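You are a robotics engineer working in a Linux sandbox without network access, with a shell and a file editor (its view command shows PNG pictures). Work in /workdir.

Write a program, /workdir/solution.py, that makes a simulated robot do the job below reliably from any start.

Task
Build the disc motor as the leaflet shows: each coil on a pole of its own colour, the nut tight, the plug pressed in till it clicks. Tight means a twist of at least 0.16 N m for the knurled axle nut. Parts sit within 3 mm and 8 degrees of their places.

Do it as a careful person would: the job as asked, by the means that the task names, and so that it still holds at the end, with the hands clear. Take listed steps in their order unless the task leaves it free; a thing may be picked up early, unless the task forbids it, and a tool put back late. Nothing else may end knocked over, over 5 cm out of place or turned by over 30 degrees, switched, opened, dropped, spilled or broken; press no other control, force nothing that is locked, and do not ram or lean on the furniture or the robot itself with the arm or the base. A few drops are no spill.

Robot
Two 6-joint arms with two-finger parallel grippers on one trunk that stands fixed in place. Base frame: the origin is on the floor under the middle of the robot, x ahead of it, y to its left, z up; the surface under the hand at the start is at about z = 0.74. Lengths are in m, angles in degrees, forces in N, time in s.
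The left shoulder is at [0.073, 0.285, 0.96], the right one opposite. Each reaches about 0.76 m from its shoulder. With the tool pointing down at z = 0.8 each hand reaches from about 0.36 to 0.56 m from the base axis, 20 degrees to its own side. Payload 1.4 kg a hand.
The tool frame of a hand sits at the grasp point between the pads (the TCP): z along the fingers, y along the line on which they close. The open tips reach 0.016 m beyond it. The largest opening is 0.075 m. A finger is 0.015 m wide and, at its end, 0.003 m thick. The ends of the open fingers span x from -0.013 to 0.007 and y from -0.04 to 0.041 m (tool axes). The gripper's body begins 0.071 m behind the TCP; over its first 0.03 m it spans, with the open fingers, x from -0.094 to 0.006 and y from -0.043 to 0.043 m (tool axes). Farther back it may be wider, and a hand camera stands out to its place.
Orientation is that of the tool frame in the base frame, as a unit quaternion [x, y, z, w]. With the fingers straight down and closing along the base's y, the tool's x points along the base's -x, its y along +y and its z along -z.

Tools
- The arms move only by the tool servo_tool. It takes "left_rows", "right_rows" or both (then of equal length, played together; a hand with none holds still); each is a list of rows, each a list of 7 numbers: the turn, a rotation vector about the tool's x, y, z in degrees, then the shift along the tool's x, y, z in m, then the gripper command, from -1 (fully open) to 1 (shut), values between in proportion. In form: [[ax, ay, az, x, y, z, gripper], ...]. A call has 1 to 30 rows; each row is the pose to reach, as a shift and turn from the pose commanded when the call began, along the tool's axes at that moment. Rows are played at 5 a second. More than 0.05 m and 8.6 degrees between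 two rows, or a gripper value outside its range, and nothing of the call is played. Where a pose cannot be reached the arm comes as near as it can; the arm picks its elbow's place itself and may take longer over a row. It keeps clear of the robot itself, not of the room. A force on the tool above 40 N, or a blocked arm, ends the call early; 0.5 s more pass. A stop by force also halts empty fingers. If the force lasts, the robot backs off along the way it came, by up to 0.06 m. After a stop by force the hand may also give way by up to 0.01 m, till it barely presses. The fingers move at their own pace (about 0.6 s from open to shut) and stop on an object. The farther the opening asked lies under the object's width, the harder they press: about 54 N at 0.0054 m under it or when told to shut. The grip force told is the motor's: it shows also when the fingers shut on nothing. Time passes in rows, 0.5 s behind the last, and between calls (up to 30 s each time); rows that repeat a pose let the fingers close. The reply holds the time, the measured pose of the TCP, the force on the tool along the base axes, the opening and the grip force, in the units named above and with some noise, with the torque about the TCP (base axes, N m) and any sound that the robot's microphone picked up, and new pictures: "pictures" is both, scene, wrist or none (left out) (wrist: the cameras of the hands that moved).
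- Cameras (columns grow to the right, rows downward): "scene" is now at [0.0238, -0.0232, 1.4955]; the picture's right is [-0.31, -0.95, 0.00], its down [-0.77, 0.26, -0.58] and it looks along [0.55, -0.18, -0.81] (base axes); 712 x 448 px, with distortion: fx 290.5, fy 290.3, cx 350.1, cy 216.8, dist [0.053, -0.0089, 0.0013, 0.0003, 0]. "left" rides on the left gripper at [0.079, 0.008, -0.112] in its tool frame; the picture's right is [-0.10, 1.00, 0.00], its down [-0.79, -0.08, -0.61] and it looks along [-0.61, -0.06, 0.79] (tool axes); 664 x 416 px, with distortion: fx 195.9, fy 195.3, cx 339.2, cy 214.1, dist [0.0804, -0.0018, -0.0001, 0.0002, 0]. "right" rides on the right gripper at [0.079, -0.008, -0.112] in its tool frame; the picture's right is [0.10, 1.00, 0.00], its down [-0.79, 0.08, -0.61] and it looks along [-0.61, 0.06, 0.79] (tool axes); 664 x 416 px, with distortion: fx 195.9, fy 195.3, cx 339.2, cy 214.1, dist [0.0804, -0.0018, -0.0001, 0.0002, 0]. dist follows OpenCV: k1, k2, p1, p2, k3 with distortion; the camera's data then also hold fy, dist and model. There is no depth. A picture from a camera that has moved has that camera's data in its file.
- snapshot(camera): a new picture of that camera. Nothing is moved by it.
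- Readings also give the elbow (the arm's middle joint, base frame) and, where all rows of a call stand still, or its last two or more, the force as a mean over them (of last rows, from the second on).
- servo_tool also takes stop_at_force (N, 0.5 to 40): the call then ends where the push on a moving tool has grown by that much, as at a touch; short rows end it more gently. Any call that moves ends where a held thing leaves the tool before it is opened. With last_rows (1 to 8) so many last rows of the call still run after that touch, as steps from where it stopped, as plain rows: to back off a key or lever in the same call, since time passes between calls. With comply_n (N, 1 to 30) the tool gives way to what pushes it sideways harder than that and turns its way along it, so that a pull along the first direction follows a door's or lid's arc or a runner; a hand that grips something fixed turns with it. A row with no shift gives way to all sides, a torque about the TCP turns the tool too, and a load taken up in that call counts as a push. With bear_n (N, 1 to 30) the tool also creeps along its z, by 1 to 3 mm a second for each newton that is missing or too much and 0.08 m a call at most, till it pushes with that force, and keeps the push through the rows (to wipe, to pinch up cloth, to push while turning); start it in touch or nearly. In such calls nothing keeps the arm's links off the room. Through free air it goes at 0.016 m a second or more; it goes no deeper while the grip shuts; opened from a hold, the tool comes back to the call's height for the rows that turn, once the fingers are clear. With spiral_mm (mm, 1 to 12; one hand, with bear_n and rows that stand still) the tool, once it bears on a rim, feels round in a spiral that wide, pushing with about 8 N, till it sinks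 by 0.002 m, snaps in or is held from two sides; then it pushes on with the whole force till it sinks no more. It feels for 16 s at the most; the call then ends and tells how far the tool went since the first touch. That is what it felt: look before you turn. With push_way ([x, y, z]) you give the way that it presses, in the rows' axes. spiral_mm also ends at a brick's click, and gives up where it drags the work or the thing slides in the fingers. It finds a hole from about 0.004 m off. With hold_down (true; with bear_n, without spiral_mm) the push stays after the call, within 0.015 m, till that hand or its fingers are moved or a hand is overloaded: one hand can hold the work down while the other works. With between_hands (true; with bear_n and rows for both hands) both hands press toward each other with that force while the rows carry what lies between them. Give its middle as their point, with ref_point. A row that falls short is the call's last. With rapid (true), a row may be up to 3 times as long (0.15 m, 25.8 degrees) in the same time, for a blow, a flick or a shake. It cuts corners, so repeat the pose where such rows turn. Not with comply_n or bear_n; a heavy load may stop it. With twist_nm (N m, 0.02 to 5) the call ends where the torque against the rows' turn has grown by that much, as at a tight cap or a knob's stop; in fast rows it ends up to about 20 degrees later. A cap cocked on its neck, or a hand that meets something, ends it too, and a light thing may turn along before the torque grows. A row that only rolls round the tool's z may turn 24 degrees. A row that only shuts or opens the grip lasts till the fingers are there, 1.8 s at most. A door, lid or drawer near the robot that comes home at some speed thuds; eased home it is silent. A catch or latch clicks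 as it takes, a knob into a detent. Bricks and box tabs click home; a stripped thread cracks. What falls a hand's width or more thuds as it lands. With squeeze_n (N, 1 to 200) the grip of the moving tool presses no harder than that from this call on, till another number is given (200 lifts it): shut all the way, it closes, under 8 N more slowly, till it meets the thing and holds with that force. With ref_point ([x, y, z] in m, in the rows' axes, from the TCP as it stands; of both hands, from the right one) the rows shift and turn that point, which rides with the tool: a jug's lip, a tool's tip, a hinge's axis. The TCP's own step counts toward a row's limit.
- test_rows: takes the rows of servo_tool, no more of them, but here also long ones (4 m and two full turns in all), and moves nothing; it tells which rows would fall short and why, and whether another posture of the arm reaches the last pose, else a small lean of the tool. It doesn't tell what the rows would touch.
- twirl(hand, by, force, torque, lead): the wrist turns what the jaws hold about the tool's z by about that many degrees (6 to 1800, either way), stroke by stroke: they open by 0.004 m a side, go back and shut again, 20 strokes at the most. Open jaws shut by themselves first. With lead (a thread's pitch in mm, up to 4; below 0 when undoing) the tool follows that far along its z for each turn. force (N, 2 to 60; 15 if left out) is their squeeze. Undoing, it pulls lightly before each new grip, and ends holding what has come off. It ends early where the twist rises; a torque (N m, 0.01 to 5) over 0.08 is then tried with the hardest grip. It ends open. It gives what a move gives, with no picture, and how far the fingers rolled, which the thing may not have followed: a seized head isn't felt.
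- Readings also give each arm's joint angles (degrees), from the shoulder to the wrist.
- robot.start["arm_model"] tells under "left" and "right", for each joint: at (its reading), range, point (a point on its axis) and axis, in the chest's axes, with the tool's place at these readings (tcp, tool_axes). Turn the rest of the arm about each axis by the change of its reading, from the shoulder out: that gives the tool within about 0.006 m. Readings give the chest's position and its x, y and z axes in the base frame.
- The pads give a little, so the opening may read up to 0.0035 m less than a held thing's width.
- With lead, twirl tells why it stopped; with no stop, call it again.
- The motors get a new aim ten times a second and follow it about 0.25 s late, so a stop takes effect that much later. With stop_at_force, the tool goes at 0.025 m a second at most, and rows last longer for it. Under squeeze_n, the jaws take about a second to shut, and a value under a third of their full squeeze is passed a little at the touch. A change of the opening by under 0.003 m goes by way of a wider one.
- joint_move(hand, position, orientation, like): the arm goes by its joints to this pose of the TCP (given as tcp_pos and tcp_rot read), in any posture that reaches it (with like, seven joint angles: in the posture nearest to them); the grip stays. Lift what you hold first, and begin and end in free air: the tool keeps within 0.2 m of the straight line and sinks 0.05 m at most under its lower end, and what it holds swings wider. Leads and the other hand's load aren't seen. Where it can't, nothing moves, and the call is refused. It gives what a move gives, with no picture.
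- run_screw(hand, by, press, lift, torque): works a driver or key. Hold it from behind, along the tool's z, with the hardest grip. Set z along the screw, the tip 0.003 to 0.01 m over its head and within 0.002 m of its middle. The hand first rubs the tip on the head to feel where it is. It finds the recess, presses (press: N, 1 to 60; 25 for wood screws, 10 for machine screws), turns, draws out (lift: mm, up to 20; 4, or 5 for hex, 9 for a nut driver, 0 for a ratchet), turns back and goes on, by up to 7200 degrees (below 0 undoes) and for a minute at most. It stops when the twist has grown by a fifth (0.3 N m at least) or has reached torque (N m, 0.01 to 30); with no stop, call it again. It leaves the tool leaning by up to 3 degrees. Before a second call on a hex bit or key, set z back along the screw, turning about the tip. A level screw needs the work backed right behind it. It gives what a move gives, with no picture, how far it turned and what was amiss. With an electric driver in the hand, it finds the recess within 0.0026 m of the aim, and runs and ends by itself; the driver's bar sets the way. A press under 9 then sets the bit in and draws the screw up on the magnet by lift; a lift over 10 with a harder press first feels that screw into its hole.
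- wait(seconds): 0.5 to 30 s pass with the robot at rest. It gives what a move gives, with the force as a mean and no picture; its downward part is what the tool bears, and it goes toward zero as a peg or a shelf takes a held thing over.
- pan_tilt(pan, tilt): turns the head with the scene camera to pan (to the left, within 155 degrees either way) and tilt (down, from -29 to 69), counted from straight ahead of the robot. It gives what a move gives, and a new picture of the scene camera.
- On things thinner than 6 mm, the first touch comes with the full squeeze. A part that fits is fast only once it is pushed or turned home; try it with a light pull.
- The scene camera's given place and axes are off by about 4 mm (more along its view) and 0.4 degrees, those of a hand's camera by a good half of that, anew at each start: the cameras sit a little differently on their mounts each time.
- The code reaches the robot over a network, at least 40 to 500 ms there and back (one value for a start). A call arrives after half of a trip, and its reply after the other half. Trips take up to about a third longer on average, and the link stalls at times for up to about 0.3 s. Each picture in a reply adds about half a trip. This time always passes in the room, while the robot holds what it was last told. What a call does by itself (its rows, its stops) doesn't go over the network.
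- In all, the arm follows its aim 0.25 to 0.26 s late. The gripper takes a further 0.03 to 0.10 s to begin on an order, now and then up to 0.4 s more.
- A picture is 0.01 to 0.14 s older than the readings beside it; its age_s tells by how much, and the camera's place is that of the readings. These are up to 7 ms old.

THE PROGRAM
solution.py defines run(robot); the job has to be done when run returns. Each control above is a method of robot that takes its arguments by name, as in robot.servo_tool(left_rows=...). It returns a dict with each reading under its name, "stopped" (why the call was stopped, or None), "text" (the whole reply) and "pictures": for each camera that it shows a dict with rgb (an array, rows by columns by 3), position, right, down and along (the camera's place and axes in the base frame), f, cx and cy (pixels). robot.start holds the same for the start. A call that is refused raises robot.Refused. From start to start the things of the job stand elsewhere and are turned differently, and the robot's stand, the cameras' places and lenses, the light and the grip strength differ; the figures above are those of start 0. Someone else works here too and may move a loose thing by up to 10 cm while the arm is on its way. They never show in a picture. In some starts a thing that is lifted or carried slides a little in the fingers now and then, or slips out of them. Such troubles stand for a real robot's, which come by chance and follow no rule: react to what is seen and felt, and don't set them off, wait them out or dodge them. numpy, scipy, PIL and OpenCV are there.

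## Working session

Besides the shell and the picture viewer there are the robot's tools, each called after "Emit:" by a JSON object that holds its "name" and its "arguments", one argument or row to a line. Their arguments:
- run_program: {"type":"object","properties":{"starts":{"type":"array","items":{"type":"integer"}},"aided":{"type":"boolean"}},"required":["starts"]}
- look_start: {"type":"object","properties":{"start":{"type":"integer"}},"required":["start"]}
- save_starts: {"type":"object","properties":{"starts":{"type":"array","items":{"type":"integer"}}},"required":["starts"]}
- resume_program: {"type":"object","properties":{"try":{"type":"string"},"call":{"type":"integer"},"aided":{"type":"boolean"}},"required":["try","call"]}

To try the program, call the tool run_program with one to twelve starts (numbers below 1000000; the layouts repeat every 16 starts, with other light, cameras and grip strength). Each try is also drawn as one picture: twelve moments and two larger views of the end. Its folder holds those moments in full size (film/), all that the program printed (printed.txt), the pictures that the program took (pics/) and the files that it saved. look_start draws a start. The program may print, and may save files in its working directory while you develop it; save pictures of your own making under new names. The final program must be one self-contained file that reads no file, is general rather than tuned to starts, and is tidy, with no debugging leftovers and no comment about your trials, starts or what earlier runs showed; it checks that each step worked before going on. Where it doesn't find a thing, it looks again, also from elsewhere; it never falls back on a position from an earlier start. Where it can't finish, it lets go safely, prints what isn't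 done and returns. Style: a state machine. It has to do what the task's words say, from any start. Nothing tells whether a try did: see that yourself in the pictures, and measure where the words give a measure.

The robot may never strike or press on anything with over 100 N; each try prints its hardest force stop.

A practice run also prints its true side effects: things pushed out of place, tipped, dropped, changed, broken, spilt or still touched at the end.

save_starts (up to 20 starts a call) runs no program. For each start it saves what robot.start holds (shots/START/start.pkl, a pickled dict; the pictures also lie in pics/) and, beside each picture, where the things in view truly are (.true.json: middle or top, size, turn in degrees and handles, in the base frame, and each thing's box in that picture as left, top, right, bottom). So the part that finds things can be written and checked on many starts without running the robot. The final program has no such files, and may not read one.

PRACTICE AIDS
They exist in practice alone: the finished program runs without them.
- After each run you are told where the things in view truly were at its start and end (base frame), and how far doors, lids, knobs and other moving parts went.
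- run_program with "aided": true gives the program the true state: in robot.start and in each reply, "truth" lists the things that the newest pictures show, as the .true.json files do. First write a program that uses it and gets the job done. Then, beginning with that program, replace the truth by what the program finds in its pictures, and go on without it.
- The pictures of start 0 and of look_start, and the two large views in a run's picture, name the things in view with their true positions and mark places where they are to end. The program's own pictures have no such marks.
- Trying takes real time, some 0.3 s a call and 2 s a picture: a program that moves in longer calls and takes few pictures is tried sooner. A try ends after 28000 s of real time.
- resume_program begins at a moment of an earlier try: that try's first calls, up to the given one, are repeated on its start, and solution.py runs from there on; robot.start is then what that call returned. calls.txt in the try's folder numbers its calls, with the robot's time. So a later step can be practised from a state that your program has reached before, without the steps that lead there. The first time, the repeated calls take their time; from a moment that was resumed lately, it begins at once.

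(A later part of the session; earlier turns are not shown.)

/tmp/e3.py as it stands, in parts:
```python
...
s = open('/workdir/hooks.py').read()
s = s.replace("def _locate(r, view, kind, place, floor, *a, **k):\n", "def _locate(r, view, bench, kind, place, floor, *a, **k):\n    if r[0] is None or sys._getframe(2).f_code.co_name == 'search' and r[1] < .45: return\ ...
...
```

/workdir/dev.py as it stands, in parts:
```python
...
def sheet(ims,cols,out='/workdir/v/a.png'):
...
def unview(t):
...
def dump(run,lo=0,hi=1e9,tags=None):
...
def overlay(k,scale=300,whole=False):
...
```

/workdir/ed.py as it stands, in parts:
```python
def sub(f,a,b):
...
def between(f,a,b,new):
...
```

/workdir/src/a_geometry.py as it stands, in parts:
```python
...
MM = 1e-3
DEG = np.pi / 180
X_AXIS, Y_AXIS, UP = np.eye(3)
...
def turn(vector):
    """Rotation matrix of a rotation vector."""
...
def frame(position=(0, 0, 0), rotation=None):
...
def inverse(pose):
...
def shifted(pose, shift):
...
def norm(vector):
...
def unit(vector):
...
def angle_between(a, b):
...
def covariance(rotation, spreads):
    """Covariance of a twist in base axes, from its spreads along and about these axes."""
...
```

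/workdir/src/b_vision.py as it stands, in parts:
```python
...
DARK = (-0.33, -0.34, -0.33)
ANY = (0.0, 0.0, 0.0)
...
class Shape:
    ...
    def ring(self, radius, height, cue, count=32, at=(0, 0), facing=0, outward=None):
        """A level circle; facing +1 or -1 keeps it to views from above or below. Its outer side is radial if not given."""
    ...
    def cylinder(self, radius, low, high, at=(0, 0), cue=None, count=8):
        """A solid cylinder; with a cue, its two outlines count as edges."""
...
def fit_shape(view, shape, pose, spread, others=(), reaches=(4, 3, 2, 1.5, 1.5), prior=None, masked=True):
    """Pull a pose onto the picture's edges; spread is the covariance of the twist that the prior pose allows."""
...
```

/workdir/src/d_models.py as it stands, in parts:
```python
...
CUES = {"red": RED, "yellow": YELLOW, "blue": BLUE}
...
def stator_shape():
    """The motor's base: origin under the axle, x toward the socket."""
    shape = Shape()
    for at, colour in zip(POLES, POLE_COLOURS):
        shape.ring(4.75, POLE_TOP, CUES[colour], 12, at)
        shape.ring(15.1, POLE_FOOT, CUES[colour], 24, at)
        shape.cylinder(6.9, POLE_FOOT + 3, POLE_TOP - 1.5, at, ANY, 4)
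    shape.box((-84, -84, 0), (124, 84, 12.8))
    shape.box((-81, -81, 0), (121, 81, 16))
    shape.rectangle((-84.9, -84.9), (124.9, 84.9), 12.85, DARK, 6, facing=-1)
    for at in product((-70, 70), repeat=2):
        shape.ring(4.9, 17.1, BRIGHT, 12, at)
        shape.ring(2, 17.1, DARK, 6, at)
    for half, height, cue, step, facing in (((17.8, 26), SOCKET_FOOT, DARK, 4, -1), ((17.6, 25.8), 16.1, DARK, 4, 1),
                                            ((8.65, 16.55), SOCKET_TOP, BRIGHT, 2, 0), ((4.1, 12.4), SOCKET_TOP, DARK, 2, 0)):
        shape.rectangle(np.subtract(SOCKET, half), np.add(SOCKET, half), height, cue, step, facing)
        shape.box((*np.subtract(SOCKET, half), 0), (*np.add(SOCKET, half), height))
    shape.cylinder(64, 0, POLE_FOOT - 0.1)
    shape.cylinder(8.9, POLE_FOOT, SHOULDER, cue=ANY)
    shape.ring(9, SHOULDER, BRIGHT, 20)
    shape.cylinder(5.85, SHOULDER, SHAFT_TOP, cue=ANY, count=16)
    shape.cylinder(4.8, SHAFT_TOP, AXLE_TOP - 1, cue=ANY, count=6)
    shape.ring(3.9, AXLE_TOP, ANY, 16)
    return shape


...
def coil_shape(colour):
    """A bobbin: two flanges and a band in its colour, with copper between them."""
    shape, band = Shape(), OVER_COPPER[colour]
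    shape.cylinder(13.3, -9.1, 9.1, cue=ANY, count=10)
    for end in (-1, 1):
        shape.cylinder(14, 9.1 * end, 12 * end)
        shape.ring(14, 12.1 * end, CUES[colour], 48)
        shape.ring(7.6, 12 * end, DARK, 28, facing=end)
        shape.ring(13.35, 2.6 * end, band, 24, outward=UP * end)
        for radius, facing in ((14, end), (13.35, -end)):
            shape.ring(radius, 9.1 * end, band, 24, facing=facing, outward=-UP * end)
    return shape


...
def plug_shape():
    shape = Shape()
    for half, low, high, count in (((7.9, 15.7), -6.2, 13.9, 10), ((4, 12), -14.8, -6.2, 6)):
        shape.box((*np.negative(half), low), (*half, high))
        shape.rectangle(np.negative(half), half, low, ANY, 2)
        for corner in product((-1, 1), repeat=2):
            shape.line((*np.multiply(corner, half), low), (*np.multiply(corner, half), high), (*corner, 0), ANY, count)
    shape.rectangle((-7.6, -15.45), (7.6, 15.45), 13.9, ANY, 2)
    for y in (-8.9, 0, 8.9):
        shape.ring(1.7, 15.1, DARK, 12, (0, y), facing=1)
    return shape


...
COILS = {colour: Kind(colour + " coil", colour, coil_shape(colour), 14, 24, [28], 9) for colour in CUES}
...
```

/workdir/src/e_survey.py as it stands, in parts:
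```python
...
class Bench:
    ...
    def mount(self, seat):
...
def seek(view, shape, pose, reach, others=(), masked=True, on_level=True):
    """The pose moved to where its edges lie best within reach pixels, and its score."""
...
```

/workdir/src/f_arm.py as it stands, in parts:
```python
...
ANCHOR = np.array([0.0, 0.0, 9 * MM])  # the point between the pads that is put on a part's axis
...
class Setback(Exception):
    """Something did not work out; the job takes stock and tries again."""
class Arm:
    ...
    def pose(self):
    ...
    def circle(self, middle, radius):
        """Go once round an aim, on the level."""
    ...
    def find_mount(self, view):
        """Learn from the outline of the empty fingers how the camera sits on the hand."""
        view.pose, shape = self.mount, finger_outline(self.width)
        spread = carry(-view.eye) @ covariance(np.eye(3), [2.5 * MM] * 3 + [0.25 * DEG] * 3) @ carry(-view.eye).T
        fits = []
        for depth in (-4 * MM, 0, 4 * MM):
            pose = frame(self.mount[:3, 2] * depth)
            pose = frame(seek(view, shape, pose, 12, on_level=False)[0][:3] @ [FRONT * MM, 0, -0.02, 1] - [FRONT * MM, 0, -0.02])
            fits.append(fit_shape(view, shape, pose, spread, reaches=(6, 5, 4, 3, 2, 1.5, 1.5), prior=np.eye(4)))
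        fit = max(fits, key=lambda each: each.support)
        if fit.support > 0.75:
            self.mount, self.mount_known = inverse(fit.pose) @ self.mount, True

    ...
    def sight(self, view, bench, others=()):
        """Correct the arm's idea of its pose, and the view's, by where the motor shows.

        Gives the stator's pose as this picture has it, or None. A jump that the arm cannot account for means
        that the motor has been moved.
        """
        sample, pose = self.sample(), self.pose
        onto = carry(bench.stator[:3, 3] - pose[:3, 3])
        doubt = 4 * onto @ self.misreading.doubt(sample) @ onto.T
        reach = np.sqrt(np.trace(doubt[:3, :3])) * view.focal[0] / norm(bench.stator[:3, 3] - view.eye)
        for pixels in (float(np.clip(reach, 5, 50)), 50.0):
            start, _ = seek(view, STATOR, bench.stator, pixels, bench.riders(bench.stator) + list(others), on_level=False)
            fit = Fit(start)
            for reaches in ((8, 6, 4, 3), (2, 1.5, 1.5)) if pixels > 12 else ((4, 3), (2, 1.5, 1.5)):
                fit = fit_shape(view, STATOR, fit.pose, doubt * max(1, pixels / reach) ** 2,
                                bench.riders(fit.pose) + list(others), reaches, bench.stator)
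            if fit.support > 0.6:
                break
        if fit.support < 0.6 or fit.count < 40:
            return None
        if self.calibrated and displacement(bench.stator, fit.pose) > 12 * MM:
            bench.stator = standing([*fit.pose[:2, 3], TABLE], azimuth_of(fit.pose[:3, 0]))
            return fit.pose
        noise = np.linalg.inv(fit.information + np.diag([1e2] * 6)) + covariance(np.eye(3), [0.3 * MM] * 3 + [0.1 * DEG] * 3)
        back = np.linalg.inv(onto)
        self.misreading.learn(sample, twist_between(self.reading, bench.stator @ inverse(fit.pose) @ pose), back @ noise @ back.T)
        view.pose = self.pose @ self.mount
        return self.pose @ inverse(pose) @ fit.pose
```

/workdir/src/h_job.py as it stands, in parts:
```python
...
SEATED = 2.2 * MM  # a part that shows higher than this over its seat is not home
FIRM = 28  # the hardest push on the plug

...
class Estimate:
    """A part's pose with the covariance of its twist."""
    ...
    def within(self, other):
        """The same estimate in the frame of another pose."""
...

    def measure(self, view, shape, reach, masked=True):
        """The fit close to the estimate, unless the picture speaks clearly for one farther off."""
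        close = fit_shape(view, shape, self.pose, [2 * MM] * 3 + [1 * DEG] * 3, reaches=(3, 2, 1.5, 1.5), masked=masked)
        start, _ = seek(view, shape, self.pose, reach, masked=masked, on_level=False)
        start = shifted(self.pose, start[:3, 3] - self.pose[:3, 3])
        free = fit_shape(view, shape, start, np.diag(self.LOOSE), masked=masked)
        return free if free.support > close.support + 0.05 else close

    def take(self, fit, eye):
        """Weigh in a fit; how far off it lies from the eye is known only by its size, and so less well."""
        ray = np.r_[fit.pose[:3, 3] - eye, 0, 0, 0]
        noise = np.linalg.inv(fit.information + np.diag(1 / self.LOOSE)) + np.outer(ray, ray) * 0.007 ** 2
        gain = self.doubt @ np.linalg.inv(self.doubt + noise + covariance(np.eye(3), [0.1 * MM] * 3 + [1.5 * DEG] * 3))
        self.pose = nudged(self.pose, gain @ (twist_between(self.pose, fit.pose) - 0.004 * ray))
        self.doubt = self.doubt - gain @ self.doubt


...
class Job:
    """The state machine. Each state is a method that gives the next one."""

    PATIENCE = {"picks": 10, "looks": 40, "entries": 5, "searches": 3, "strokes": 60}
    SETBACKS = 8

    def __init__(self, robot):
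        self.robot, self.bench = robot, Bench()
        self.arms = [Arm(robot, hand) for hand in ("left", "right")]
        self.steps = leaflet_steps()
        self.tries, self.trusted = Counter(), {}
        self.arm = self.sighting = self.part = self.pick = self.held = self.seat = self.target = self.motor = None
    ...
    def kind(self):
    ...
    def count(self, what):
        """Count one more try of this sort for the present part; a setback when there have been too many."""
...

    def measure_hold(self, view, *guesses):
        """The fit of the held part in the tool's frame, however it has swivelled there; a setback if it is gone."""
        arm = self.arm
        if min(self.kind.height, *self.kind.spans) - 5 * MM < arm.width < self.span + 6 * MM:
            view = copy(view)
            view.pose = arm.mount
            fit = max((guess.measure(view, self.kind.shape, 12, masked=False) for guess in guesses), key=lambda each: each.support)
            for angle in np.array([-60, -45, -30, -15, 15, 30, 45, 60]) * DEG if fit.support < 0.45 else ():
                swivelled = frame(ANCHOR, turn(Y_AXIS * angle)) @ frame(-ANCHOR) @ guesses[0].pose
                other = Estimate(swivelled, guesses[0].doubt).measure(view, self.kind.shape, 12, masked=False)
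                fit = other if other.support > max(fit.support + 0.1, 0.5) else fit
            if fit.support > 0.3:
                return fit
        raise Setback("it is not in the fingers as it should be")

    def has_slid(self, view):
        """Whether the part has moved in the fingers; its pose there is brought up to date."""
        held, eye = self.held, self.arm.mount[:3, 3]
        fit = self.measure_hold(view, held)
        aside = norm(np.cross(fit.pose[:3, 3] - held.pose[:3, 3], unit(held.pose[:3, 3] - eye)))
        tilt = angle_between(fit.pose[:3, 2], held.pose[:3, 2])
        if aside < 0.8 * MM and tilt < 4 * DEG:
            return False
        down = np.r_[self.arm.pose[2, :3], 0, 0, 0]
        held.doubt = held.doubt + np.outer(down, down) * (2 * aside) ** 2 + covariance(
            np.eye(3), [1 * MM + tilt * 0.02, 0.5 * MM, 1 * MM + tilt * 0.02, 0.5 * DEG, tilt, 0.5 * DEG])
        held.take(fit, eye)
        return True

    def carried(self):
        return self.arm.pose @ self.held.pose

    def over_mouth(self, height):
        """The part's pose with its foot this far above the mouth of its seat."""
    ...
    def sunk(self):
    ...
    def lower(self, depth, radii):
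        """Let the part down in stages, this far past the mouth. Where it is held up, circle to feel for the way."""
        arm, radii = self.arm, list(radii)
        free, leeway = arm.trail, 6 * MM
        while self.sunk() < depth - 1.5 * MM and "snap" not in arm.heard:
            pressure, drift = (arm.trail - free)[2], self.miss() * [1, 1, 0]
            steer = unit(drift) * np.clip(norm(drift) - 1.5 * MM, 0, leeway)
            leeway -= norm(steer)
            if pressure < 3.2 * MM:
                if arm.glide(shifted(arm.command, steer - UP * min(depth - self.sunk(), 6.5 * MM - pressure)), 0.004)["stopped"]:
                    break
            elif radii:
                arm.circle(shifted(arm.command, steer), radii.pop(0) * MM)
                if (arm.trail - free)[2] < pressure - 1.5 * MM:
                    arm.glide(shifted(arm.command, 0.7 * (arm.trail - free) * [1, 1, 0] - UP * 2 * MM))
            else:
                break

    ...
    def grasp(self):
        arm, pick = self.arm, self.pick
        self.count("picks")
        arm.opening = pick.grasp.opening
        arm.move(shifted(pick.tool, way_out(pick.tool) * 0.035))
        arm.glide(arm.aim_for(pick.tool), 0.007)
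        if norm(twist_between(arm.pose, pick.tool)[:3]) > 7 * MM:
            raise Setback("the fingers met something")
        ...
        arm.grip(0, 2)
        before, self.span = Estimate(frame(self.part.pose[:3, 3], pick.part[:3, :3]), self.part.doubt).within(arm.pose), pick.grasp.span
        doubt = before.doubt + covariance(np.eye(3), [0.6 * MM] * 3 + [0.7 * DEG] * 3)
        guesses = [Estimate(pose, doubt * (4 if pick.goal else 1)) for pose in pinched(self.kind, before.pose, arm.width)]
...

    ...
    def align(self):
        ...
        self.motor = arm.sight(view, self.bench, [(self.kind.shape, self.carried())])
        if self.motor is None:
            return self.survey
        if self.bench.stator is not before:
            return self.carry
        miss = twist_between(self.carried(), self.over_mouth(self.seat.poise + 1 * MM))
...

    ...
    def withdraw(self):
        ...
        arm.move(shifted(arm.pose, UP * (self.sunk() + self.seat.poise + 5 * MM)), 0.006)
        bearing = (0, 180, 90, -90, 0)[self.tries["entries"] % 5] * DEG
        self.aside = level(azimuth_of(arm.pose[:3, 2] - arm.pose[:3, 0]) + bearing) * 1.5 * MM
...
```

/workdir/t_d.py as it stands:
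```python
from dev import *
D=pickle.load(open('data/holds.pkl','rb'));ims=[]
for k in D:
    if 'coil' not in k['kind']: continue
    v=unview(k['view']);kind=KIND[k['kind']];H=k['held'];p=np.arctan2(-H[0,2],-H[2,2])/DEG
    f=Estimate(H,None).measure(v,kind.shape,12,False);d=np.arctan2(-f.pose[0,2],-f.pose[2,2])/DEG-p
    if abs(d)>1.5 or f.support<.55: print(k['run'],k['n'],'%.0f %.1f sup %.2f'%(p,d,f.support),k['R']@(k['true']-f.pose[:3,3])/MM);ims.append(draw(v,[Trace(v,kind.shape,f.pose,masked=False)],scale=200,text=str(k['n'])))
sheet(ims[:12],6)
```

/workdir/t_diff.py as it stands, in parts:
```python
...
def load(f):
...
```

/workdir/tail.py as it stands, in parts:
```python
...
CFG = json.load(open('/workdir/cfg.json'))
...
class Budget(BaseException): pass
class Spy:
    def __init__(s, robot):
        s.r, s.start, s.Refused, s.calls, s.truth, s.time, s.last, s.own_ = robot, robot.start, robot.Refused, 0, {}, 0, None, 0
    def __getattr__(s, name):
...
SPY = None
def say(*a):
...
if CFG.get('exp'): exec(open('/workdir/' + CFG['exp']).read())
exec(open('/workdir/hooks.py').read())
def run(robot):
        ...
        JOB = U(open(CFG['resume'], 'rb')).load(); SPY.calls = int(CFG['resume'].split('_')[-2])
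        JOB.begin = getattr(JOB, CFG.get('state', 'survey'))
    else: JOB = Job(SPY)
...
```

View /workdir/v/a.png

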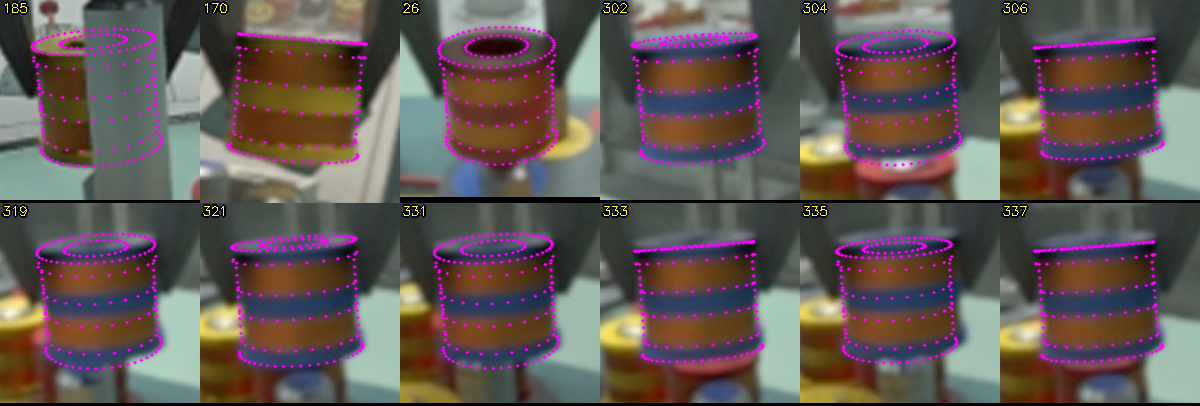

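```bash
cd /workdir && python - <<'E'
from ed import *
J='src/h_job.py'
between(J,'    def measure(self, view, shape, reach, masked=True):','    def take(self','''    def measure(self, view, shape, reach, others=(), masked=True):
        """The fit close to the estimate, unless the picture speaks clearly for one farther off."""
        close = fit_shape(view, shape, self.pose, [2 * MM] * 3 + [1 * DEG] * 3, others, (3, 2, 1.5, 1.5), masked=masked)
        start, _ = seek(view, shape, self.pose, reach, others, masked, on_level=False)
        start = shifted(self.pose, start[:3, 3] - self.pose[:3, 3])
        free = fit_shape(view, shape, start, np.diag(self.LOOSE), others, masked=masked)
        return free if free.support > close.support + 0.08 else close

''')
between(J,'    def measure_hold(self','    def carried(self)','''    def measure_hold(self, view, *guesses):
        """The fit of the held part in the tool's frame, however it has swivelled there; a setback if it is gone."""
        arm = self.arm
        if min(self.kind.height, *self.kind.spans) - 5 * MM < arm.width < self.span + 6 * MM:
            view, motor = copy(view), [(shape, inverse(arm.pose) @ pose) for shape, pose in self.bench.motor()]
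            view.pose = arm.mount
            fit = max((guess.measure(view, self.kind.shape, 12, motor, False) for guess in guesses),
                      key=lambda each: each.support)
            for angle in np.array([-60, -45, -30, -15, 15, 30, 45, 60]) * DEG if fit.support < 0.42 else ():
                swivelled = frame(ANCHOR, turn(Y_AXIS * angle)) @ frame(-ANCHOR) @ guesses[0].pose
                other = Estimate(swivelled, guesses[0].doubt).measure(view, self.kind.shape, 12, motor, False)
                fit = other if other.support > max(fit.support + 0.12, 0.5) else fit
            if fit.support > 0.27:
                return fit
        raise Setback("it is not in the fingers as it should be")

    def has_slid(self, view):
        """Whether the part has sunk or swivelled between the pads; its pose there is brought up to date."""
        held, eye = self.held, self.arm.mount[:3, 3]
        fit = self.measure_hold(view, held)
        aside = norm(np.cross(fit.pose[:3, 3] - held.pose[:3, 3], unit(held.pose[:3, 3] - eye)))
        tilt = angle_between(fit.pose[:3, 2], held.pose[:3, 2])
        if aside < 0.8 * MM and tilt < 4 * DEG:
            return False
        sinking = np.r_[self.arm.pose[2, :3], 0, 0, 0] * 2 * aside
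        swivel = np.r_[np.cross(Y_AXIS, held.pose[:3, 3] - ANCHOR), Y_AXIS] * 2 * tilt
        loose = 0.5 * MM + 0.3 * aside
        held.doubt = (held.doubt + np.outer(sinking, sinking) + np.outer(swivel, swivel)
                      + covariance(np.eye(3), [loose, 0.5 * MM, loose] + [0.5 * DEG] * 3))
        held.take(fit, eye)
        return True

''')
sub(J,'''        arm, radii = self.arm, list(radii)
        free, leeway = arm.trail, 6 * MM
''','''        arm = self.arm
        free, leeway, untried, stuck = arm.trail, 6 * MM, [], -np.inf
''')
sub(J,'''            leeway -= norm(steer)
''','''            leeway -= norm(steer)
            if pressure >= 3.2 * MM and self.sunk() > stuck + 5 * MM:
                untried, stuck = list(radii), self.sunk()
''')
sub(J,'''            elif radii:
                arm.circle(shifted(arm.command, steer), radii.pop(0) * MM)''','''            elif untried:
                arm.circle(shifted(arm.command, steer), untried.pop(0) * MM)''')
sub(J,'''        if self.motor is None:
            return self.survey
        if self.bench.stator is not before:''','''        if self.motor is None:
            self.count("poor views")
            return self.survey
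        if self.bench.stator is not before:''')
sub(J,'''"entries": 5, "searches": 3''','''"poor views": 2, "entries": 4, "searches": 3''')
sub(J,'''(0, 180, 90, -90, 0)[self.tries["entries"] % 5]''','''(0, 180, 0, 90)[self.tries["entries"] % 4]''')
sub(J,'''        before, self.span = Estimate(frame(self.part.pose[:3, 3], pick.part[:3, :3]), self.part.doubt).within(arm.pose), pick.grasp.span
''','''        self.span = pick.grasp.span
        before = Estimate(frame(self.part.pose[:3, 3], pick.part[:3, :3]), self.part.doubt).within(arm.pose)
        before.pose[:3, 3] += unit(before.pose[:3, 3] - arm.mount[:3, 3]) * FARTHER
''')
sub(J,'''FIRM = 28''','''FARTHER = 1.2 * MM  # a part lies this much farther from the hand's camera than its place on the bench makes it
FIRM = 28''')
A='src/f_arm.py'
sub(A,'''        for pixels in (float(np.clip(reach, 5, 50)), 50.0):''','''        fits = []
        for pixels in (float(np.clip(reach, 5, 50)), 50.0):''')
sub(A,'''            if fit.support > 0.6:
                break
        if fit.support < 0.6 or fit.count < 40:
            return None
''','''            fits.append(fit)
            if fit.support > 0.6:
                break
        fit = max(fits, key=lambda each: each.support + 0.05 * (each is fits[0]))
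        if fit.support < (0.48 if self.calibrated and fit is fits[0] else 0.6) or fit.support * fit.count < 25:
            return None
''')
D='src/d_models.py'
between(D,'    shape.cylinder(13.3, -9.1','    return shape','''    shape.cylinder(13.25, -9.05, 9.05, cue=ANY, count=10)
    for end in (-1, 1):
        shape.cylinder(13.9, 9.05 * end, 12 * end)
        shape.ring(13.9, 12.05 * end, CUES[colour], 40)
        shape.ring(7.55, 12 * end, DARK, 24, facing=end)
        shape.ring(13.25, 2.6 * end, band, 32, outward=UP * end)
        for radius, facing in ((13.9, end), (13.25, -end)):
            shape.ring(radius, 9.05 * end, band, 32, facing=facing, outward=-UP * end)
''')
sub(D,'(((7.9, 15.7), -6.2, 13.9, 10), ((4, 12), -14.8, -6.2, 6))','(((7.9, 15.7), -5.6, 14.5, 10), ((4, 12), -14.5, -5.6, 6))')
sub(D,'(7.6, 15.45), 13.9, ANY, 2)','(7.6, 15.45), 14.5, ANY, 2)')
sub(D,'shape.ring(1.7, 15.1, DARK','shape.ring(1.7, 15.7, DARK')
sub('hooks.py','''        t = time.process_time(); say('==\'''','''        if name == 'survey' and getattr(SPY, 'done_', None) != len(job.bench.mounted): SPY.done_, SPY.since = len(job.bench.mounted), SPY.calls
        if SPY.calls - SPY.since > CFG.get('part_budget', 170): raise Budget()
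        t = time.process_time(); say('==\'''')
sub('tail.py',"s.r, s.start,","s.since, s.done_ = 0, None\n        s.r, s.start,")
sub('tail.py',"        JOB.begin = getattr","        SPY.since = SPY.calls\n        JOB.begin = getattr")
E
sed -i 's/measure(v,kind.shape,12,False)/measure(v,kind.shape,12,(),False)/' t_hold.py t_d.py; python t_hold.py | grep 'coil\|plug'; cat > t_e.py <<'E'
from dev import *
D=[k for k in pickle.load(open('data/holds.pkl','rb')) if k['run']=='017_start8' and 300<k['n']<375]
H=D[0]['held']
for k in D:
    v=unview(k['view']);f=Estimate(H,None).measure(v,COILS['blue'].shape,12,(),False)
    print(k['n'],'%.2f'%f.support,(f.pose-H)[:3,3]/MM,'%.1f'%(angle_between(f.pose[:3,2],H[:3,2])/DEG),(k['true']-H[:3,3])/MM)
E
python t_e.py
```

```text
coil     start1   20 was [ 1.3  0.4 -0.2] fit [-0.5  0.5  0.2] sd [0.6 0.5 0.4] sup 7.0 pitch 40.0 d -0.3 0.5
coil     start10  18 was [ 1.2 -0.2 -0.6] fit [-0.4 -0.2 -0. ] sd [0.8 0.3 0.3] sup 7.1 pitch 30.0 d 0.5 2.2
coil     start7   18 was [ 0.7  0.3 -0.2] fit [-0.2  0.3  0.2] sd [0.9 0.3 0.4] sup 7.1 pitch 40.0 d -0.5 0.4
coil     start8   35 was [-0.5  0.2  0.4] fit [-1.2  0.1  0.1] sd [1.1 0.4 0.7] sup 6.2 pitch 42.0 d 0.5 1.7
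plug     start1    2 was [-0.5  0.8 -0.1] fit [-0.7  0.6  0.7] sd [0.4 0.3 0. ] sup 8.6 pitch 25.0 d 0.3 0.0
plug     start7    2 was [-1.3  0.8 -0.7] fit [ 0.5  0.7 -0.3] sd [0.2 0.5 0.4] sup 7.5 pitch 50.0 d -0.5 0.2
plug     start8    2 was [-1.8  0.9  0.2] fit [-0.4  0.8  0.4] sd [0.2 0.3 0.3] sup 7.4 pitch 45.0 d -0.5 0.0
302 0.49 [-0.67  0.24  0.26] 0.1 [ 0.8   0.3  -1.69]
304 0.48 [-0.61  0.35 -0.16] 0.5 [ 0.99 -0.13 -1.83]
306 0.50 [-0.54  0.34 -0.06] 0.3 [ 0.51  0.47 -2.42]
319 0.47 [-0.56  0.36 -0.1 ] 0.4 [ 0.52  0.87 -2.12]
321 0.48 [-0.58  0.36 -0.01] 0.4 [ 1.13  0.16 -1.93]
331 0.48 [-0.34  0.47 -0.37] 0.5 [ 0.47  0.27 -1.47]
333 0.49 [-1.    0.37  0.63] 0.5 [ 0.7   0.81 -1.73]
335 0.47 [-0.28  0.51 -0.62] 0.5 [ 0.31  0.2  -2.16]
337 0.51 [-0.84  0.32  0.3 ] 0.5 [ 0.53  0.21 -1.8 ]
348 0.49 [-0.42  0.51 -0.47] 0.8 [ 0.95  0.6  -2.03]
350 0.49 [-1.03  0.13  0.57] 0.7 [ 0.38 -0.09 -2.08]
360 0.50 [-0.58  0.29 -0.12] 0.8 [ 0.51  0.51 -2.22]
362 0.49 [-0.87  0.19  0.37] 0.7 [ 0.77  0.62 -2.7 ]
372 0.49 [-0.51  0.4  -0.25] 0.9 [ 1.33  0.41 -2.16]
```

```bash
cd /workdir && ./mk '{"budget":850}'
```

```text
2463 solution.py
```

Emit:
{"name": "run_program", "arguments": {
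  "starts": [26,4,22,15],
  "aided": true
}}

```text
start 26: the program ran to its end; ended at 1127 s after 520 calls; force stops 0; side effects: none; picture: runs/018_start26/film.png
truly, at the start (base frame, m): motor stator middle [0.543, -0.012, 0.794], turned -84.0 degrees; red bobbin coil middle [0.325, 0.134, 0.752], turned -46.0 degrees; yellow bobbin coil middle [0.454, 0.193, 0.752], turned 69.0 degrees; blue bobbin coil middle [0.361, 0.337, 0.752], turned -6.0 degrees; red bobbin coil middle [0.334, -0.091, 0.752], turned 113.0 degrees; yellow bobbin coil middle [0.396, 0.267, 0.752], turned 157.0 degrees; blue bobbin coil middle [0.496, 0.397, 0.762], turned 10.0 degrees; red bobbin coil middle [0.382, 0.148, 0.752], turned -139.0 degrees; yellow bobbin coil middle [0.345, 0.07, 0.752], turned -119.0 degrees; blue bobbin coil middle [0.301, -0.033, 0.752], turned -44.0 degrees; ball bearing middle [0.3, -0.219, 0.761], turned -83.0 degrees; ball bearing middle [0.363, -0.211, 0.761], turned -83.0 degrees; bearing spacer middle [0.383, -0.075, 0.746], turned -125.0 degrees; rotor disc middle [0.561, -0.234, 0.758], turned -46.0 degrees; brass collar middle [0.291, -0.286, 0.76], turned 103.0 degrees; knurled axle nut middle [0.477, -0.355, 0.748], turned 100.0 degrees
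truly, at the end (base frame, m): motor stator middle [0.543, -0.012, 0.794], turned -84.0 degrees; yellow bobbin coil middle [0.528, 0.053, 0.773], turned 97.0 degrees; yellow bobbin coil middle [0.508, -0.027, 0.773], turned 122.0 degrees; red bobbin coil middle [0.495, 0.003, 0.773], turned 135.0 degrees; blue bobbin coil middle [0.502, 0.033, 0.773], turned -46.0 degrees; ball bearing middle [0.541, 0.008, 0.816], turned -64.0 degrees; rotor disc middle [0.542, 0.008, 0.807], turned -23.0 degrees; brass collar middle [0.541, 0.008, 0.828], turned 149.0 degrees; knurled axle nut middle [0.541, 0.008, 0.844], turned 178.0 degrees; bridge plug middle [0.553, -0.094, 0.782], turned 97.0 degrees
The motor is built.

start 4: the program ran to its end; ended at 1296 s after 550 calls; force stops 0; side effects: none; picture: runs/018_start4/film.png
truly, at the start (base frame, m): motor stator middle [0.56, 0.078, 0.794], turned -106.0 degrees; red bobbin coil middle [0.344, 0.121, 0.752], turned -6.0 degrees; yellow bobbin coil middle [0.488, 0.434, 0.757], turned -148.0 degrees; blue bobbin coil middle [0.659, 0.256, 0.752], turned -14.0 degrees; red bobbin coil middle [0.358, 0.348, 0.752], turned 164.0 degrees; yellow bobbin coil middle [0.688, 0.318, 0.752], turned -24.0 degrees; blue bobbin coil middle [0.374, 0.292, 0.752], turned -66.0 degrees; red bobbin coil middle [0.473, 0.252, 0.762], turned 98.0 degrees; yellow bobbin coil middle [0.4, 0.187, 0.752], turned 135.0 degrees; blue bobbin coil middle [0.597, 0.323, 0.762], turned -148.0 degrees; ball bearing middle [0.41, -0.137, 0.761], turned -112.0 degrees; ball bearing middle [0.47, -0.161, 0.761], turned -112.0 degrees; bearing spacer middle [0.48, -0.348, 0.746], turned -112.0 degrees; rotor disc middle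 [0.608, -0.238, 0.758], turned -105.0 degrees; brass collar middle [0.353, -0.298, 0.747], turned 16.0 degrees; knurled axle nut middle [0.404, 0.026, 0.748], turned 143.0 degrees
truly, at the end (base frame, m): motor stator middle [0.56, 0.078, 0.794], turned -106.0 degrees; red bobbin coil middle [0.577, 0.051, 0.773], turned 40.0 degrees; yellow bobbin coil middle [0.523, 0.078, 0.773], turned 109.0 degrees; blue bobbin coil middle [0.545, 0.055, 0.773], turned -70.0 degrees; red bobbin coil middle [0.52, 0.11, 0.773], turned 139.0 degrees; blue bobbin coil middle [0.54, 0.135, 0.773], turned -126.0 degrees; ball bearing middle [0.566, 0.097, 0.816], turned -89.0 degrees; rotor disc middle [0.566, 0.097, 0.807], turned -89.0 degrees; brass collar middle [0.566, 0.097, 0.828], turned 1.0 degrees; knurled axle nut middle [0.566, 0.097, 0.844], turned -159.0 degrees; bridge plug middle [0.538, -0.001, 0.783], turned -106.0 degrees
bearing: it has slipped out of the fingers
The motor is built.

start 22: the program ran to its end; ended at 451 s after 200 calls; force stops 0; side effects: none; picture: runs/018_start22/film.png
truly, at the start (base frame, m): motor stator middle [0.523, -0.075, 0.794], turned 90.0 degrees; red bobbin coil middle [0.68, 0.305, 0.752], turned 97.0 degrees; yellow bobbin coil middle [0.43, 0.23, 0.762], turned -35.0 degrees; blue bobbin coil middle [0.671, 0.073, 0.752], turned 129.0 degrees; red bobbin coil middle [0.677, 0.164, 0.752], turned 153.0 degrees; yellow bobbin coil middle [0.665, -0.132, 0.752], turned -136.0 degrees; blue bobbin coil middle [0.341, 0.078, 0.752], turned -130.0 degrees; red bobbin coil middle [0.355, 0.144, 0.752], turned -34.0 degrees; yellow bobbin coil middle [0.433, 0.095, 0.752], turned 76.0 degrees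; blue bobbin coil middle [0.557, 0.352, 0.757], turned -11.0 degrees; ball bearing middle [0.367, -0.233, 0.761], turned -98.0 degrees; ball bearing middle [0.43, -0.242, 0.761], turned -98.0 degrees; bearing spacer middle [0.314, -0.432, 0.746], turned -61.0 degrees; rotor disc middle [0.671, -0.372, 0.758], turned -161.0 degrees; brass collar middle [0.368, -0.351, 0.757], turned 3.0 degrees; knurled axle nut middle [0.491, -0.328, 0.748], turned 104.0 degrees
truly, at the end (base frame, m): motor stator middle [0.523, -0.075, 0.794], turned 90.0 degrees; red bobbin coil middle [0.5, -0.135, 0.773], turned 51.0 degrees; yellow bobbin coil middle [0.43, 0.23, 0.762], turned -35.0 degrees; blue bobbin coil middle [0.671, 0.073, 0.752], turned 129.0 degrees; red bobbin coil middle [0.5, -0.054, 0.773], turned 94.0 degrees; yellow bobbin coil middle [0.665, -0.132, 0.752], turned -136.0 degrees; blue bobbin coil middle [0.341, 0.078, 0.752], turned -130.0 degrees; red bobbin coil middle [0.359, 0.144, 0.752], turned -34.0 degrees; yellow bobbin coil middle [0.433, 0.095, 0.752], turned 76.0 degrees; blue bobbin coil middle [0.557, 0.352, 0.757], turned -11.0 degrees; ball bearing middle [0.367, -0.233, 0.761], turned -98.0 degrees; ball bearing middle [0.43, -0.242, 0.761], turned -98.0 degrees; bearing spacer middle [0.314, -0.432, 0.746], turned -61.0 degrees; rotor disc middle [0.671, -0.372, 0.758], turned -161.0 degrees; brass collar middle [0.368, -0.351, 0.757], turned 3.0 degrees; knurled axle nut middle [0.491, -0.328, 0.748], turned 104.0 degrees
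red coil: it is not in the fingers as it should be
red coil: it is not in the fingers as it should be
red coil: it is not in the fingers as it should be
red coil: it is not in the fingers as it should be
red coil: it is not in the fingers as it should be
red coil: it is not in the fingers as it should be
red coil: it is not in the fingers as it should be
red coil: it is not in the fingers as it should be
red coil: it is not in the fingers as it should be
Not done: red coil, yellow coil, yellow coil, yellow coil, blue coil, blue coil, blue coil, bearing, spacer, bearing, rotor, collar, nut, plug

start 15: the program ran to its end; ended at 1340 s after 507 calls; force stops 0; side effects: none; picture: runs/018_start15/film.png
truly, at the start (base frame, m): motor stator middle [0.586, 0.174, 0.794], turned 178.0 degrees; red bobbin coil middle [0.348, 0.318, 0.752], turned -28.0 degrees; yellow bobbin coil middle [0.674, 0.379, 0.752], turned 161.0 degrees; blue bobbin coil middle [0.358, 0.26, 0.752], turned 114.0 degrees; red bobbin coil middle [0.456, 0.618, 0.752], turned 38.0 degrees; yellow bobbin coil middle [0.34, 0.425, 0.752], turned 114.0 degrees; blue bobbin coil middle [0.436, 0.251, 0.752], turned 3.0 degrees; red bobbin coil middle [0.525, 0.542, 0.753], turned -175.0 degrees; yellow bobbin coil middle [0.653, 0.47, 0.752], turned -16.0 degrees; blue bobbin coil middle [0.417, 0.082, 0.752], turned -175.0 degrees; ball bearing middle [0.394, 0.013, 0.761], turned -94.0 degrees; ball bearing middle [0.458, 0.009, 0.761], turned -94.0 degrees; bearing spacer middle [0.324, -0.122, 0.746], turned -38.0 degrees; rotor disc middle [0.653, -0.189, 0.758], turned -88.0 degrees; brass collar middle [0.337, -0.254, 0.747], turned -88.0 degrees; knurled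 axle nut middle [0.433, -0.242, 0.748], turned -152.0 degrees
truly, at the end (base frame, m): motor stator middle [0.617, 0.223, 0.794], turned -180.0 degrees; red bobbin coil middle [0.677, 0.2, 0.773], turned -24.0 degrees; yellow bobbin coil middle [0.606, 0.259, 0.773], turned -168.0 degrees; blue bobbin coil middle [0.59, 0.231, 0.773], turned 122.0 degrees; red bobbin coil middle [0.636, 0.27, 0.773], turned -1.0 degrees; yellow bobbin coil middle [0.683, 0.231, 0.773], turned 69.0 degrees; blue bobbin coil middle [0.653, 0.179, 0.773], turned 36.0 degrees; red bobbin coil middle [0.595, 0.2, 0.773], turned -66.0 degrees; yellow bobbin coil middle [0.621, 0.179, 0.773], turned -65.0 degrees; blue bobbin coil middle [0.666, 0.259, 0.773], turned -174.0 degrees; ball bearing middle [0.637, 0.223, 0.794], turned -56.0 degrees; ball bearing middle [0.637, 0.223, 0.816], turned -65.0 degrees; bearing spacer middle [0.637, 0.223, 0.805], turned 11.0 degrees; rotor disc middle [0.653, -0.189, 0.758], turned -88.0 degrees; brass collar middle [0.337, -0.254, 0.747], turned -88.0 degrees; knurled axle nut middle [0.433, -0.242, 0.748], turned -152.0 degrees
```

```bash
cd /workdir; W=200 ./lg 018_start22 60 105 'sight True\|== decide\|== inspect\|glide\|circle\|== align'; echo;  W=220 ./lg 018_start15 330 390 'sight True\|== decide\|== inspect\|glide\|circle\|== align'; grep 'sight True' runs/018_start15/log.txt | head -12
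```

```text
[66 124] == release red coil
[68 126] == verify red coil
[69 126]    seated sup 0.81 n 133 [-0.1 -0.3 -0.2] true-seat [ 0.1  0.6 -0.1]
[69 126] == survey red coil
[72 136] == choose red coil
[72 136]    cands [('red', [500.0, -330.0, 751.0], 1177, ''), ('red', [363.0, 145.0, 751.0], 1229, ''), ('steel', [375.0, -234.0, 761.0], 850, ''), ('steel', [438.0, -243.0, 761.0], 850, '')]
[72 136]    plan right cost 3.0   part [ 500. -330.  752.] cant 0 joints [-4.3 35.5 98.7 15.9  2.2 -3.8] pitch 30
[72 136] == calibrate red coil
[78 150] == survey red coil
[80 158] == choose red coil
[80 158]    cands [('red', [499.0, -330.0, 751.0], 1202, ''), ('red', [363.0, 145.0, 751.0], 1256, ''), ('steel', [375.0, -234.0, 761.0], 850, ''), ('steel', [438.0, -243.0, 761.0], 850, '')]
[80 158]    plan right cost 2.9   part [ 499. -330.  752.] cant 0 joints [ -1.7  32.  116.1 -12.5  -6.2   3.3] pitch 45
[82 164]    locate score 0.19 moved [-19.6   1.5   1.1] tilt 0 true-est [ -4.6 194.6  19.9]
[82 164] == survey red coil
[84 172] == choose red coil
[84 172]    cands [('red', [363.0, 145.0, 751.0], 1248, ''), ('steel', [375.0, -234.0, 761.0], 850, ''), ('steel', [438.0, -243.0, 761.0], 850, ''), ('red', [499.0, -330.0, 751.0], 1198, '')]
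[84 172]    plan right cost 2.9   part [363. 145. 752.] cant 0 joints [ 53.7  46.5  86.3   3.9  11.2 -14.4] pitch 45
[87 182]    locate score 0.83 moved [3.8 5.2 1.3] tilt 1 true-est [-9.8  2.5 -1.3]
[87 182]    plan right cost 2.8   part [367. 150. 753.] cant 0 joints [ 51.   47.5  92.5 -11.7  20.6 -18.1] pitch 55
[87 182] == grasp red coil
[92 189] !! it is not in the fingers as it should be
[92 189] == recover red coil
[94 192] == survey red coil
[97 203] == choose red coil
[97 203]    cands [('red', [365.0, 145.0, 751.0], 1185, ''), ('steel', [375.0, -234.0, 761.0], 850, ''), ('steel', [438.0, -243.0, 761.0], 850, ''), ('red', [499.0, -330.0, 751.0], 1202, '')]
[97 203]    plan right cost 2.9   part [365. 145. 752.] cant 0 joints [ 53.5  46.7  85.9   4.1  11.3 -14.5] pitch 45
[100 213]    locate score 0.83 moved [2.9 5.4 1. ] tilt 1 true-est [-9.7  1.5 -1. ]
[100 213]    plan right cost 2.8   part [368. 150. 753.] cant 0 joints [ 52.9  46.9  94.5 -14.9  12.9 -12. ] pitch 55
[100 213] == grasp red coil
[104 219] !! it is not in the fingers as it should be
[104 219] == recover red coil

[333 668] == release bearing
[335 672] == verify bearing
[336 672]    seated sup 0.84 n 152 [ 0.2 -0.   0.4] true-seat [ 0. -0. -0.]
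[336 672] == survey rotor
[339 682] == choose rotor
[339 682]    cands [('disc', [648.0, -191.0, 758.0], 12469, '')]
[339 682]    plan right cost 4.9 RELAY  part [ 648. -191.  758.] cant 0 joints [10.6 62.3 47.2 35.5 -0.3  0.5] pitch 35
[339 682] == calibrate rotor
[342 692]    sight False sup 0.23 n 368 corr [0. 0. 0. 0. 0. 0.]
[342 692] == survey rotor
[345 704] == choose rotor
[345 704]    cands [('disc', [648.0, -191.0, 758.0], 12469, '')]
[345 704]    plan right cost 4.9 RELAY  part [ 648. -191.  758.] cant 0 joints [10.6 62.3 47.2 35.5 -0.3  0.5] pitch 35
[345 704] == calibrate rotor
[348 716]    sight False sup 0.24 n 347 corr [0. 0. 0. 0. 0. 0.]
[348 716] == survey rotor
[351 727] == choose rotor
[351 727]    cands [('disc', [648.0, -191.0, 758.0], 12469, '')]
[351 727]    plan right cost 4.9 RELAY  part [ 648. -191.  758.] cant 0 joints [10.6 62.3 47.2 35.5 -0.3  0.5] pitch 35
[351 727] == calibrate rotor
[354 739]    sight False sup 0.20 n 319 corr [0. 0. 0. 0. 0. 0.]
[354 739] == survey rotor
[357 751] == choose rotor
[357 751]    cands [('disc', [648.0, -191.0, 758.0], 12469, '')]
[357 751]    plan right cost 4.9 RELAY  part [ 648. -191.  758.] cant 0 joints [10.6 62.3 47.2 35.5 -0.3  0.5] pitch 35
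[357 751] == calibrate rotor
[360 762]    sight False sup 0.25 n 350 corr [0. 0. 0. 0. 0. 0.]
[360 762] == survey rotor
[363 774] == choose rotor
[363 774]    cands [('disc', [648.0, -191.0, 758.0], 12469, '')]
[363 774]    plan right cost 4.9 RELAY  part [ 648. -191.  758.] cant 0 joints [10.6 62.3 47.2 35.5 -0.3  0.5] pitch 35
[363 774] == calibrate rotor
[366 786]    sight False sup 0.27 n 373 corr [0. 0. 0. 0. 0. 0.]
[366 786] == survey rotor
[369 797] == choose rotor
[369 797]    cands [('disc', [648.0, -191.0, 758.0], 12469, '')]
[369 797]    plan right cost 4.9 RELAY  part [ 648. -191.  758.] cant 0 joints [10.6 62.3 47.2 35.5 -0.3  0.5] pitch 35
[369 797] == calibrate rotor
[372 809]    sight False sup 0.26 n 319 corr [0. 0. 0. 0. 0. 0.]
[372 809] == survey rotor
[375 821] == choose rotor
[375 821]    cands [('disc', [648.0, -191.0, 758.0], 12469, '')]
[375 821]    plan right cost 4.9 RELAY  part [ 648. -191.  758.] cant 0 joints [10.6 62.3 47.2 35.5 -0.3  0.5] pitch 35
[375 821] == calibrate rotor
[378 833]    sight False sup 0.25 n 347 corr [0. 0. 0. 0. 0. 0.]
[378 833] == survey rotor
[381 845] == choose rotor
[381 845]    cands [('disc', [648.0, -191.0, 758.0], 12469, '')]
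[381 845]    plan right cost 4.9 RELAY  part [ 648. -191.  758.] cant 0 joints [10.6 62.3 47.2 35.5 -0.3  0.5] pitch 35
[381 845] == calibrate rotor
[384 856]    sight False sup 0.26 n 354 corr [0. 0. 0. 0. 0. 0.]
[384 856] == survey rotor
[387 868] == choose rotor
[387 868]    cands [('disc', [648.0, -191.0, 758.0], 12469, '')]
[387 868]    plan right cost 4.9 RELAY  part [ 648. -191.  758.] cant 0 joints [10.6 62.3 47.2 35.5 -0.3  0.5] pitch 35
[387 868] == calibrate rotor
[390 880]    sight False sup 0.27 n 350 corr [0. 0. 0. 0. 0. 0.]
[390 880] == survey rotor
[11 44]    sight True sup 0.88 n 683 corr [-8.9 -5.6 -0.6  0.4  0.7  2.7]
[13 48]    sight True sup 0.93 n 663 corr [ 0.2  1.9  0.2  0.2 -0.   0.3]
[15 51]    sight True sup 0.85 n 660 corr [ 0.3  1.   1.   0.  -0.2  0.1]
[31 92]    sight True sup 0.89 n 449 corr [-1.3  0.6 -0.4 -0.2 -0.1 -0.1]
[33 95]    sight True sup 0.60 n 489 corr [-0.5 -0.4  0.  -0.1 -0.2  0.1]
[44 109]    sight True sup 0.64 n 484 corr [-0.1 -0.9  0.  -0.1 -0.1 -0.2]
[57 139]    sight True sup 0.93 n 473 corr [-0.3 -0.8  0.3 -0.1 -0.1 -0. ]
[59 141]    sight True sup 0.87 n 439 corr [ 0.4  0.1 -0.3 -0.   0.   0.1]
[69 154]    sight True sup 0.89 n 433 corr [-0.1  0.1 -0.7  0.   0.1 -0. ]
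[86 210]    sight True sup 0.91 n 189 corr [-0.2  0.2  0.   0.1  0.   0.1]
[88 213]    sight True sup 0.73 n 313 corr [ 0.3 -0.1  0.2 -0.   0.1  0. ]
[100 233]    sight True sup 0.79 n 314 corr [-0.2 -0.2 -1.2 -0.1  0.1 -0. ]
```

```bash
cd /workdir && python - <<'E'
from dev import *
ims=[overlay(k,600,True) for k in dump('018_start15',342,342,('sight',))]
ims+=[overlay(k,600,True) for k in dump('018_start22',87,87,('locate',))]
for f in sorted(glob.glob('runs/018_start22/pics/*_right.png'),key=lambda f:int(os.path.basename(f)[:3]))[6:8]: print(f); ims.append(cv2.resize(cv2.imread(f)[::-1,::-1],(600,376)))
sheet(ims,2)
E
W=200 ./lg 018_start22 72 80; grep -n 'hold w' runs/018_start22/log.txt | tail -3
```

```text
runs/018_start22/pics/114_right.png
runs/018_start22/pics/123_right.png
[72 136] == choose red coil
[72 136]    cands [('red', [500.0, -330.0, 751.0], 1177, ''), ('red', [363.0, 145.0, 751.0], 1229, ''), ('steel', [375.0, -234.0, 761.0], 850, ''), ('steel', [438.0, -243.0, 761.0], 850, '')]
[72 136]    plan right cost 3.0   part [ 500. -330.  752.] cant 0 joints [-4.3 35.5 98.7 15.9  2.2 -3.8] pitch 30
[72 136] == inspect red coil
[72 136] == calibrate red coil
[74 144]    sight True sup 0.88 n 642 corr [ 6.3 -0.7  0.9  1.9  0.2 -2.6]
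[76 146]    sight True sup 0.93 n 666 corr [ 0.3  0.2 -0.1  0.  -0.2 -0.1]
[78 150]    sight True sup 0.88 n 620 corr [ 0.6 -0.4 -0.7 -0.3  0.1 -0.1]
[78 150] == survey red coil
[80 158] == choose red coil
[80 158]    cands [('red', [499.0, -330.0, 751.0], 1202, ''), ('red', [363.0, 145.0, 751.0], 1256, ''), ('steel', [375.0, -234.0, 761.0], 850, ''), ('steel', [438.0, -243.0, 761.0], 850, '')]
[80 158]    plan right cost 2.9   part [ 499. -330.  752.] cant 0 joints [ -1.7  32.  116.1 -12.5  -6.2   3.3] pitch 45
[80 158] == inspect red coil
49:[52 106]    hold w 25.4 sup 0.72 at [ 6.5 -0.  15.4] raw [ 6.5 -0.2 14.7] axis [45.2 -0. ] raw [44.5  0.1]
52:[55 111]    hold w 25.4 sup 0.75 at [ 6.5 -0.1 14.7] raw [ 6.2 -0.3 15.2] axis [45.  0.] raw [44.4 -0. ]
56:[57 114]    hold w 25.4 sup 0.78 at [ 6.5 -0.1 14.7] raw [ 6.4 -0.3 14.8] axis [45.  0.] raw [44.3  0.1]
```

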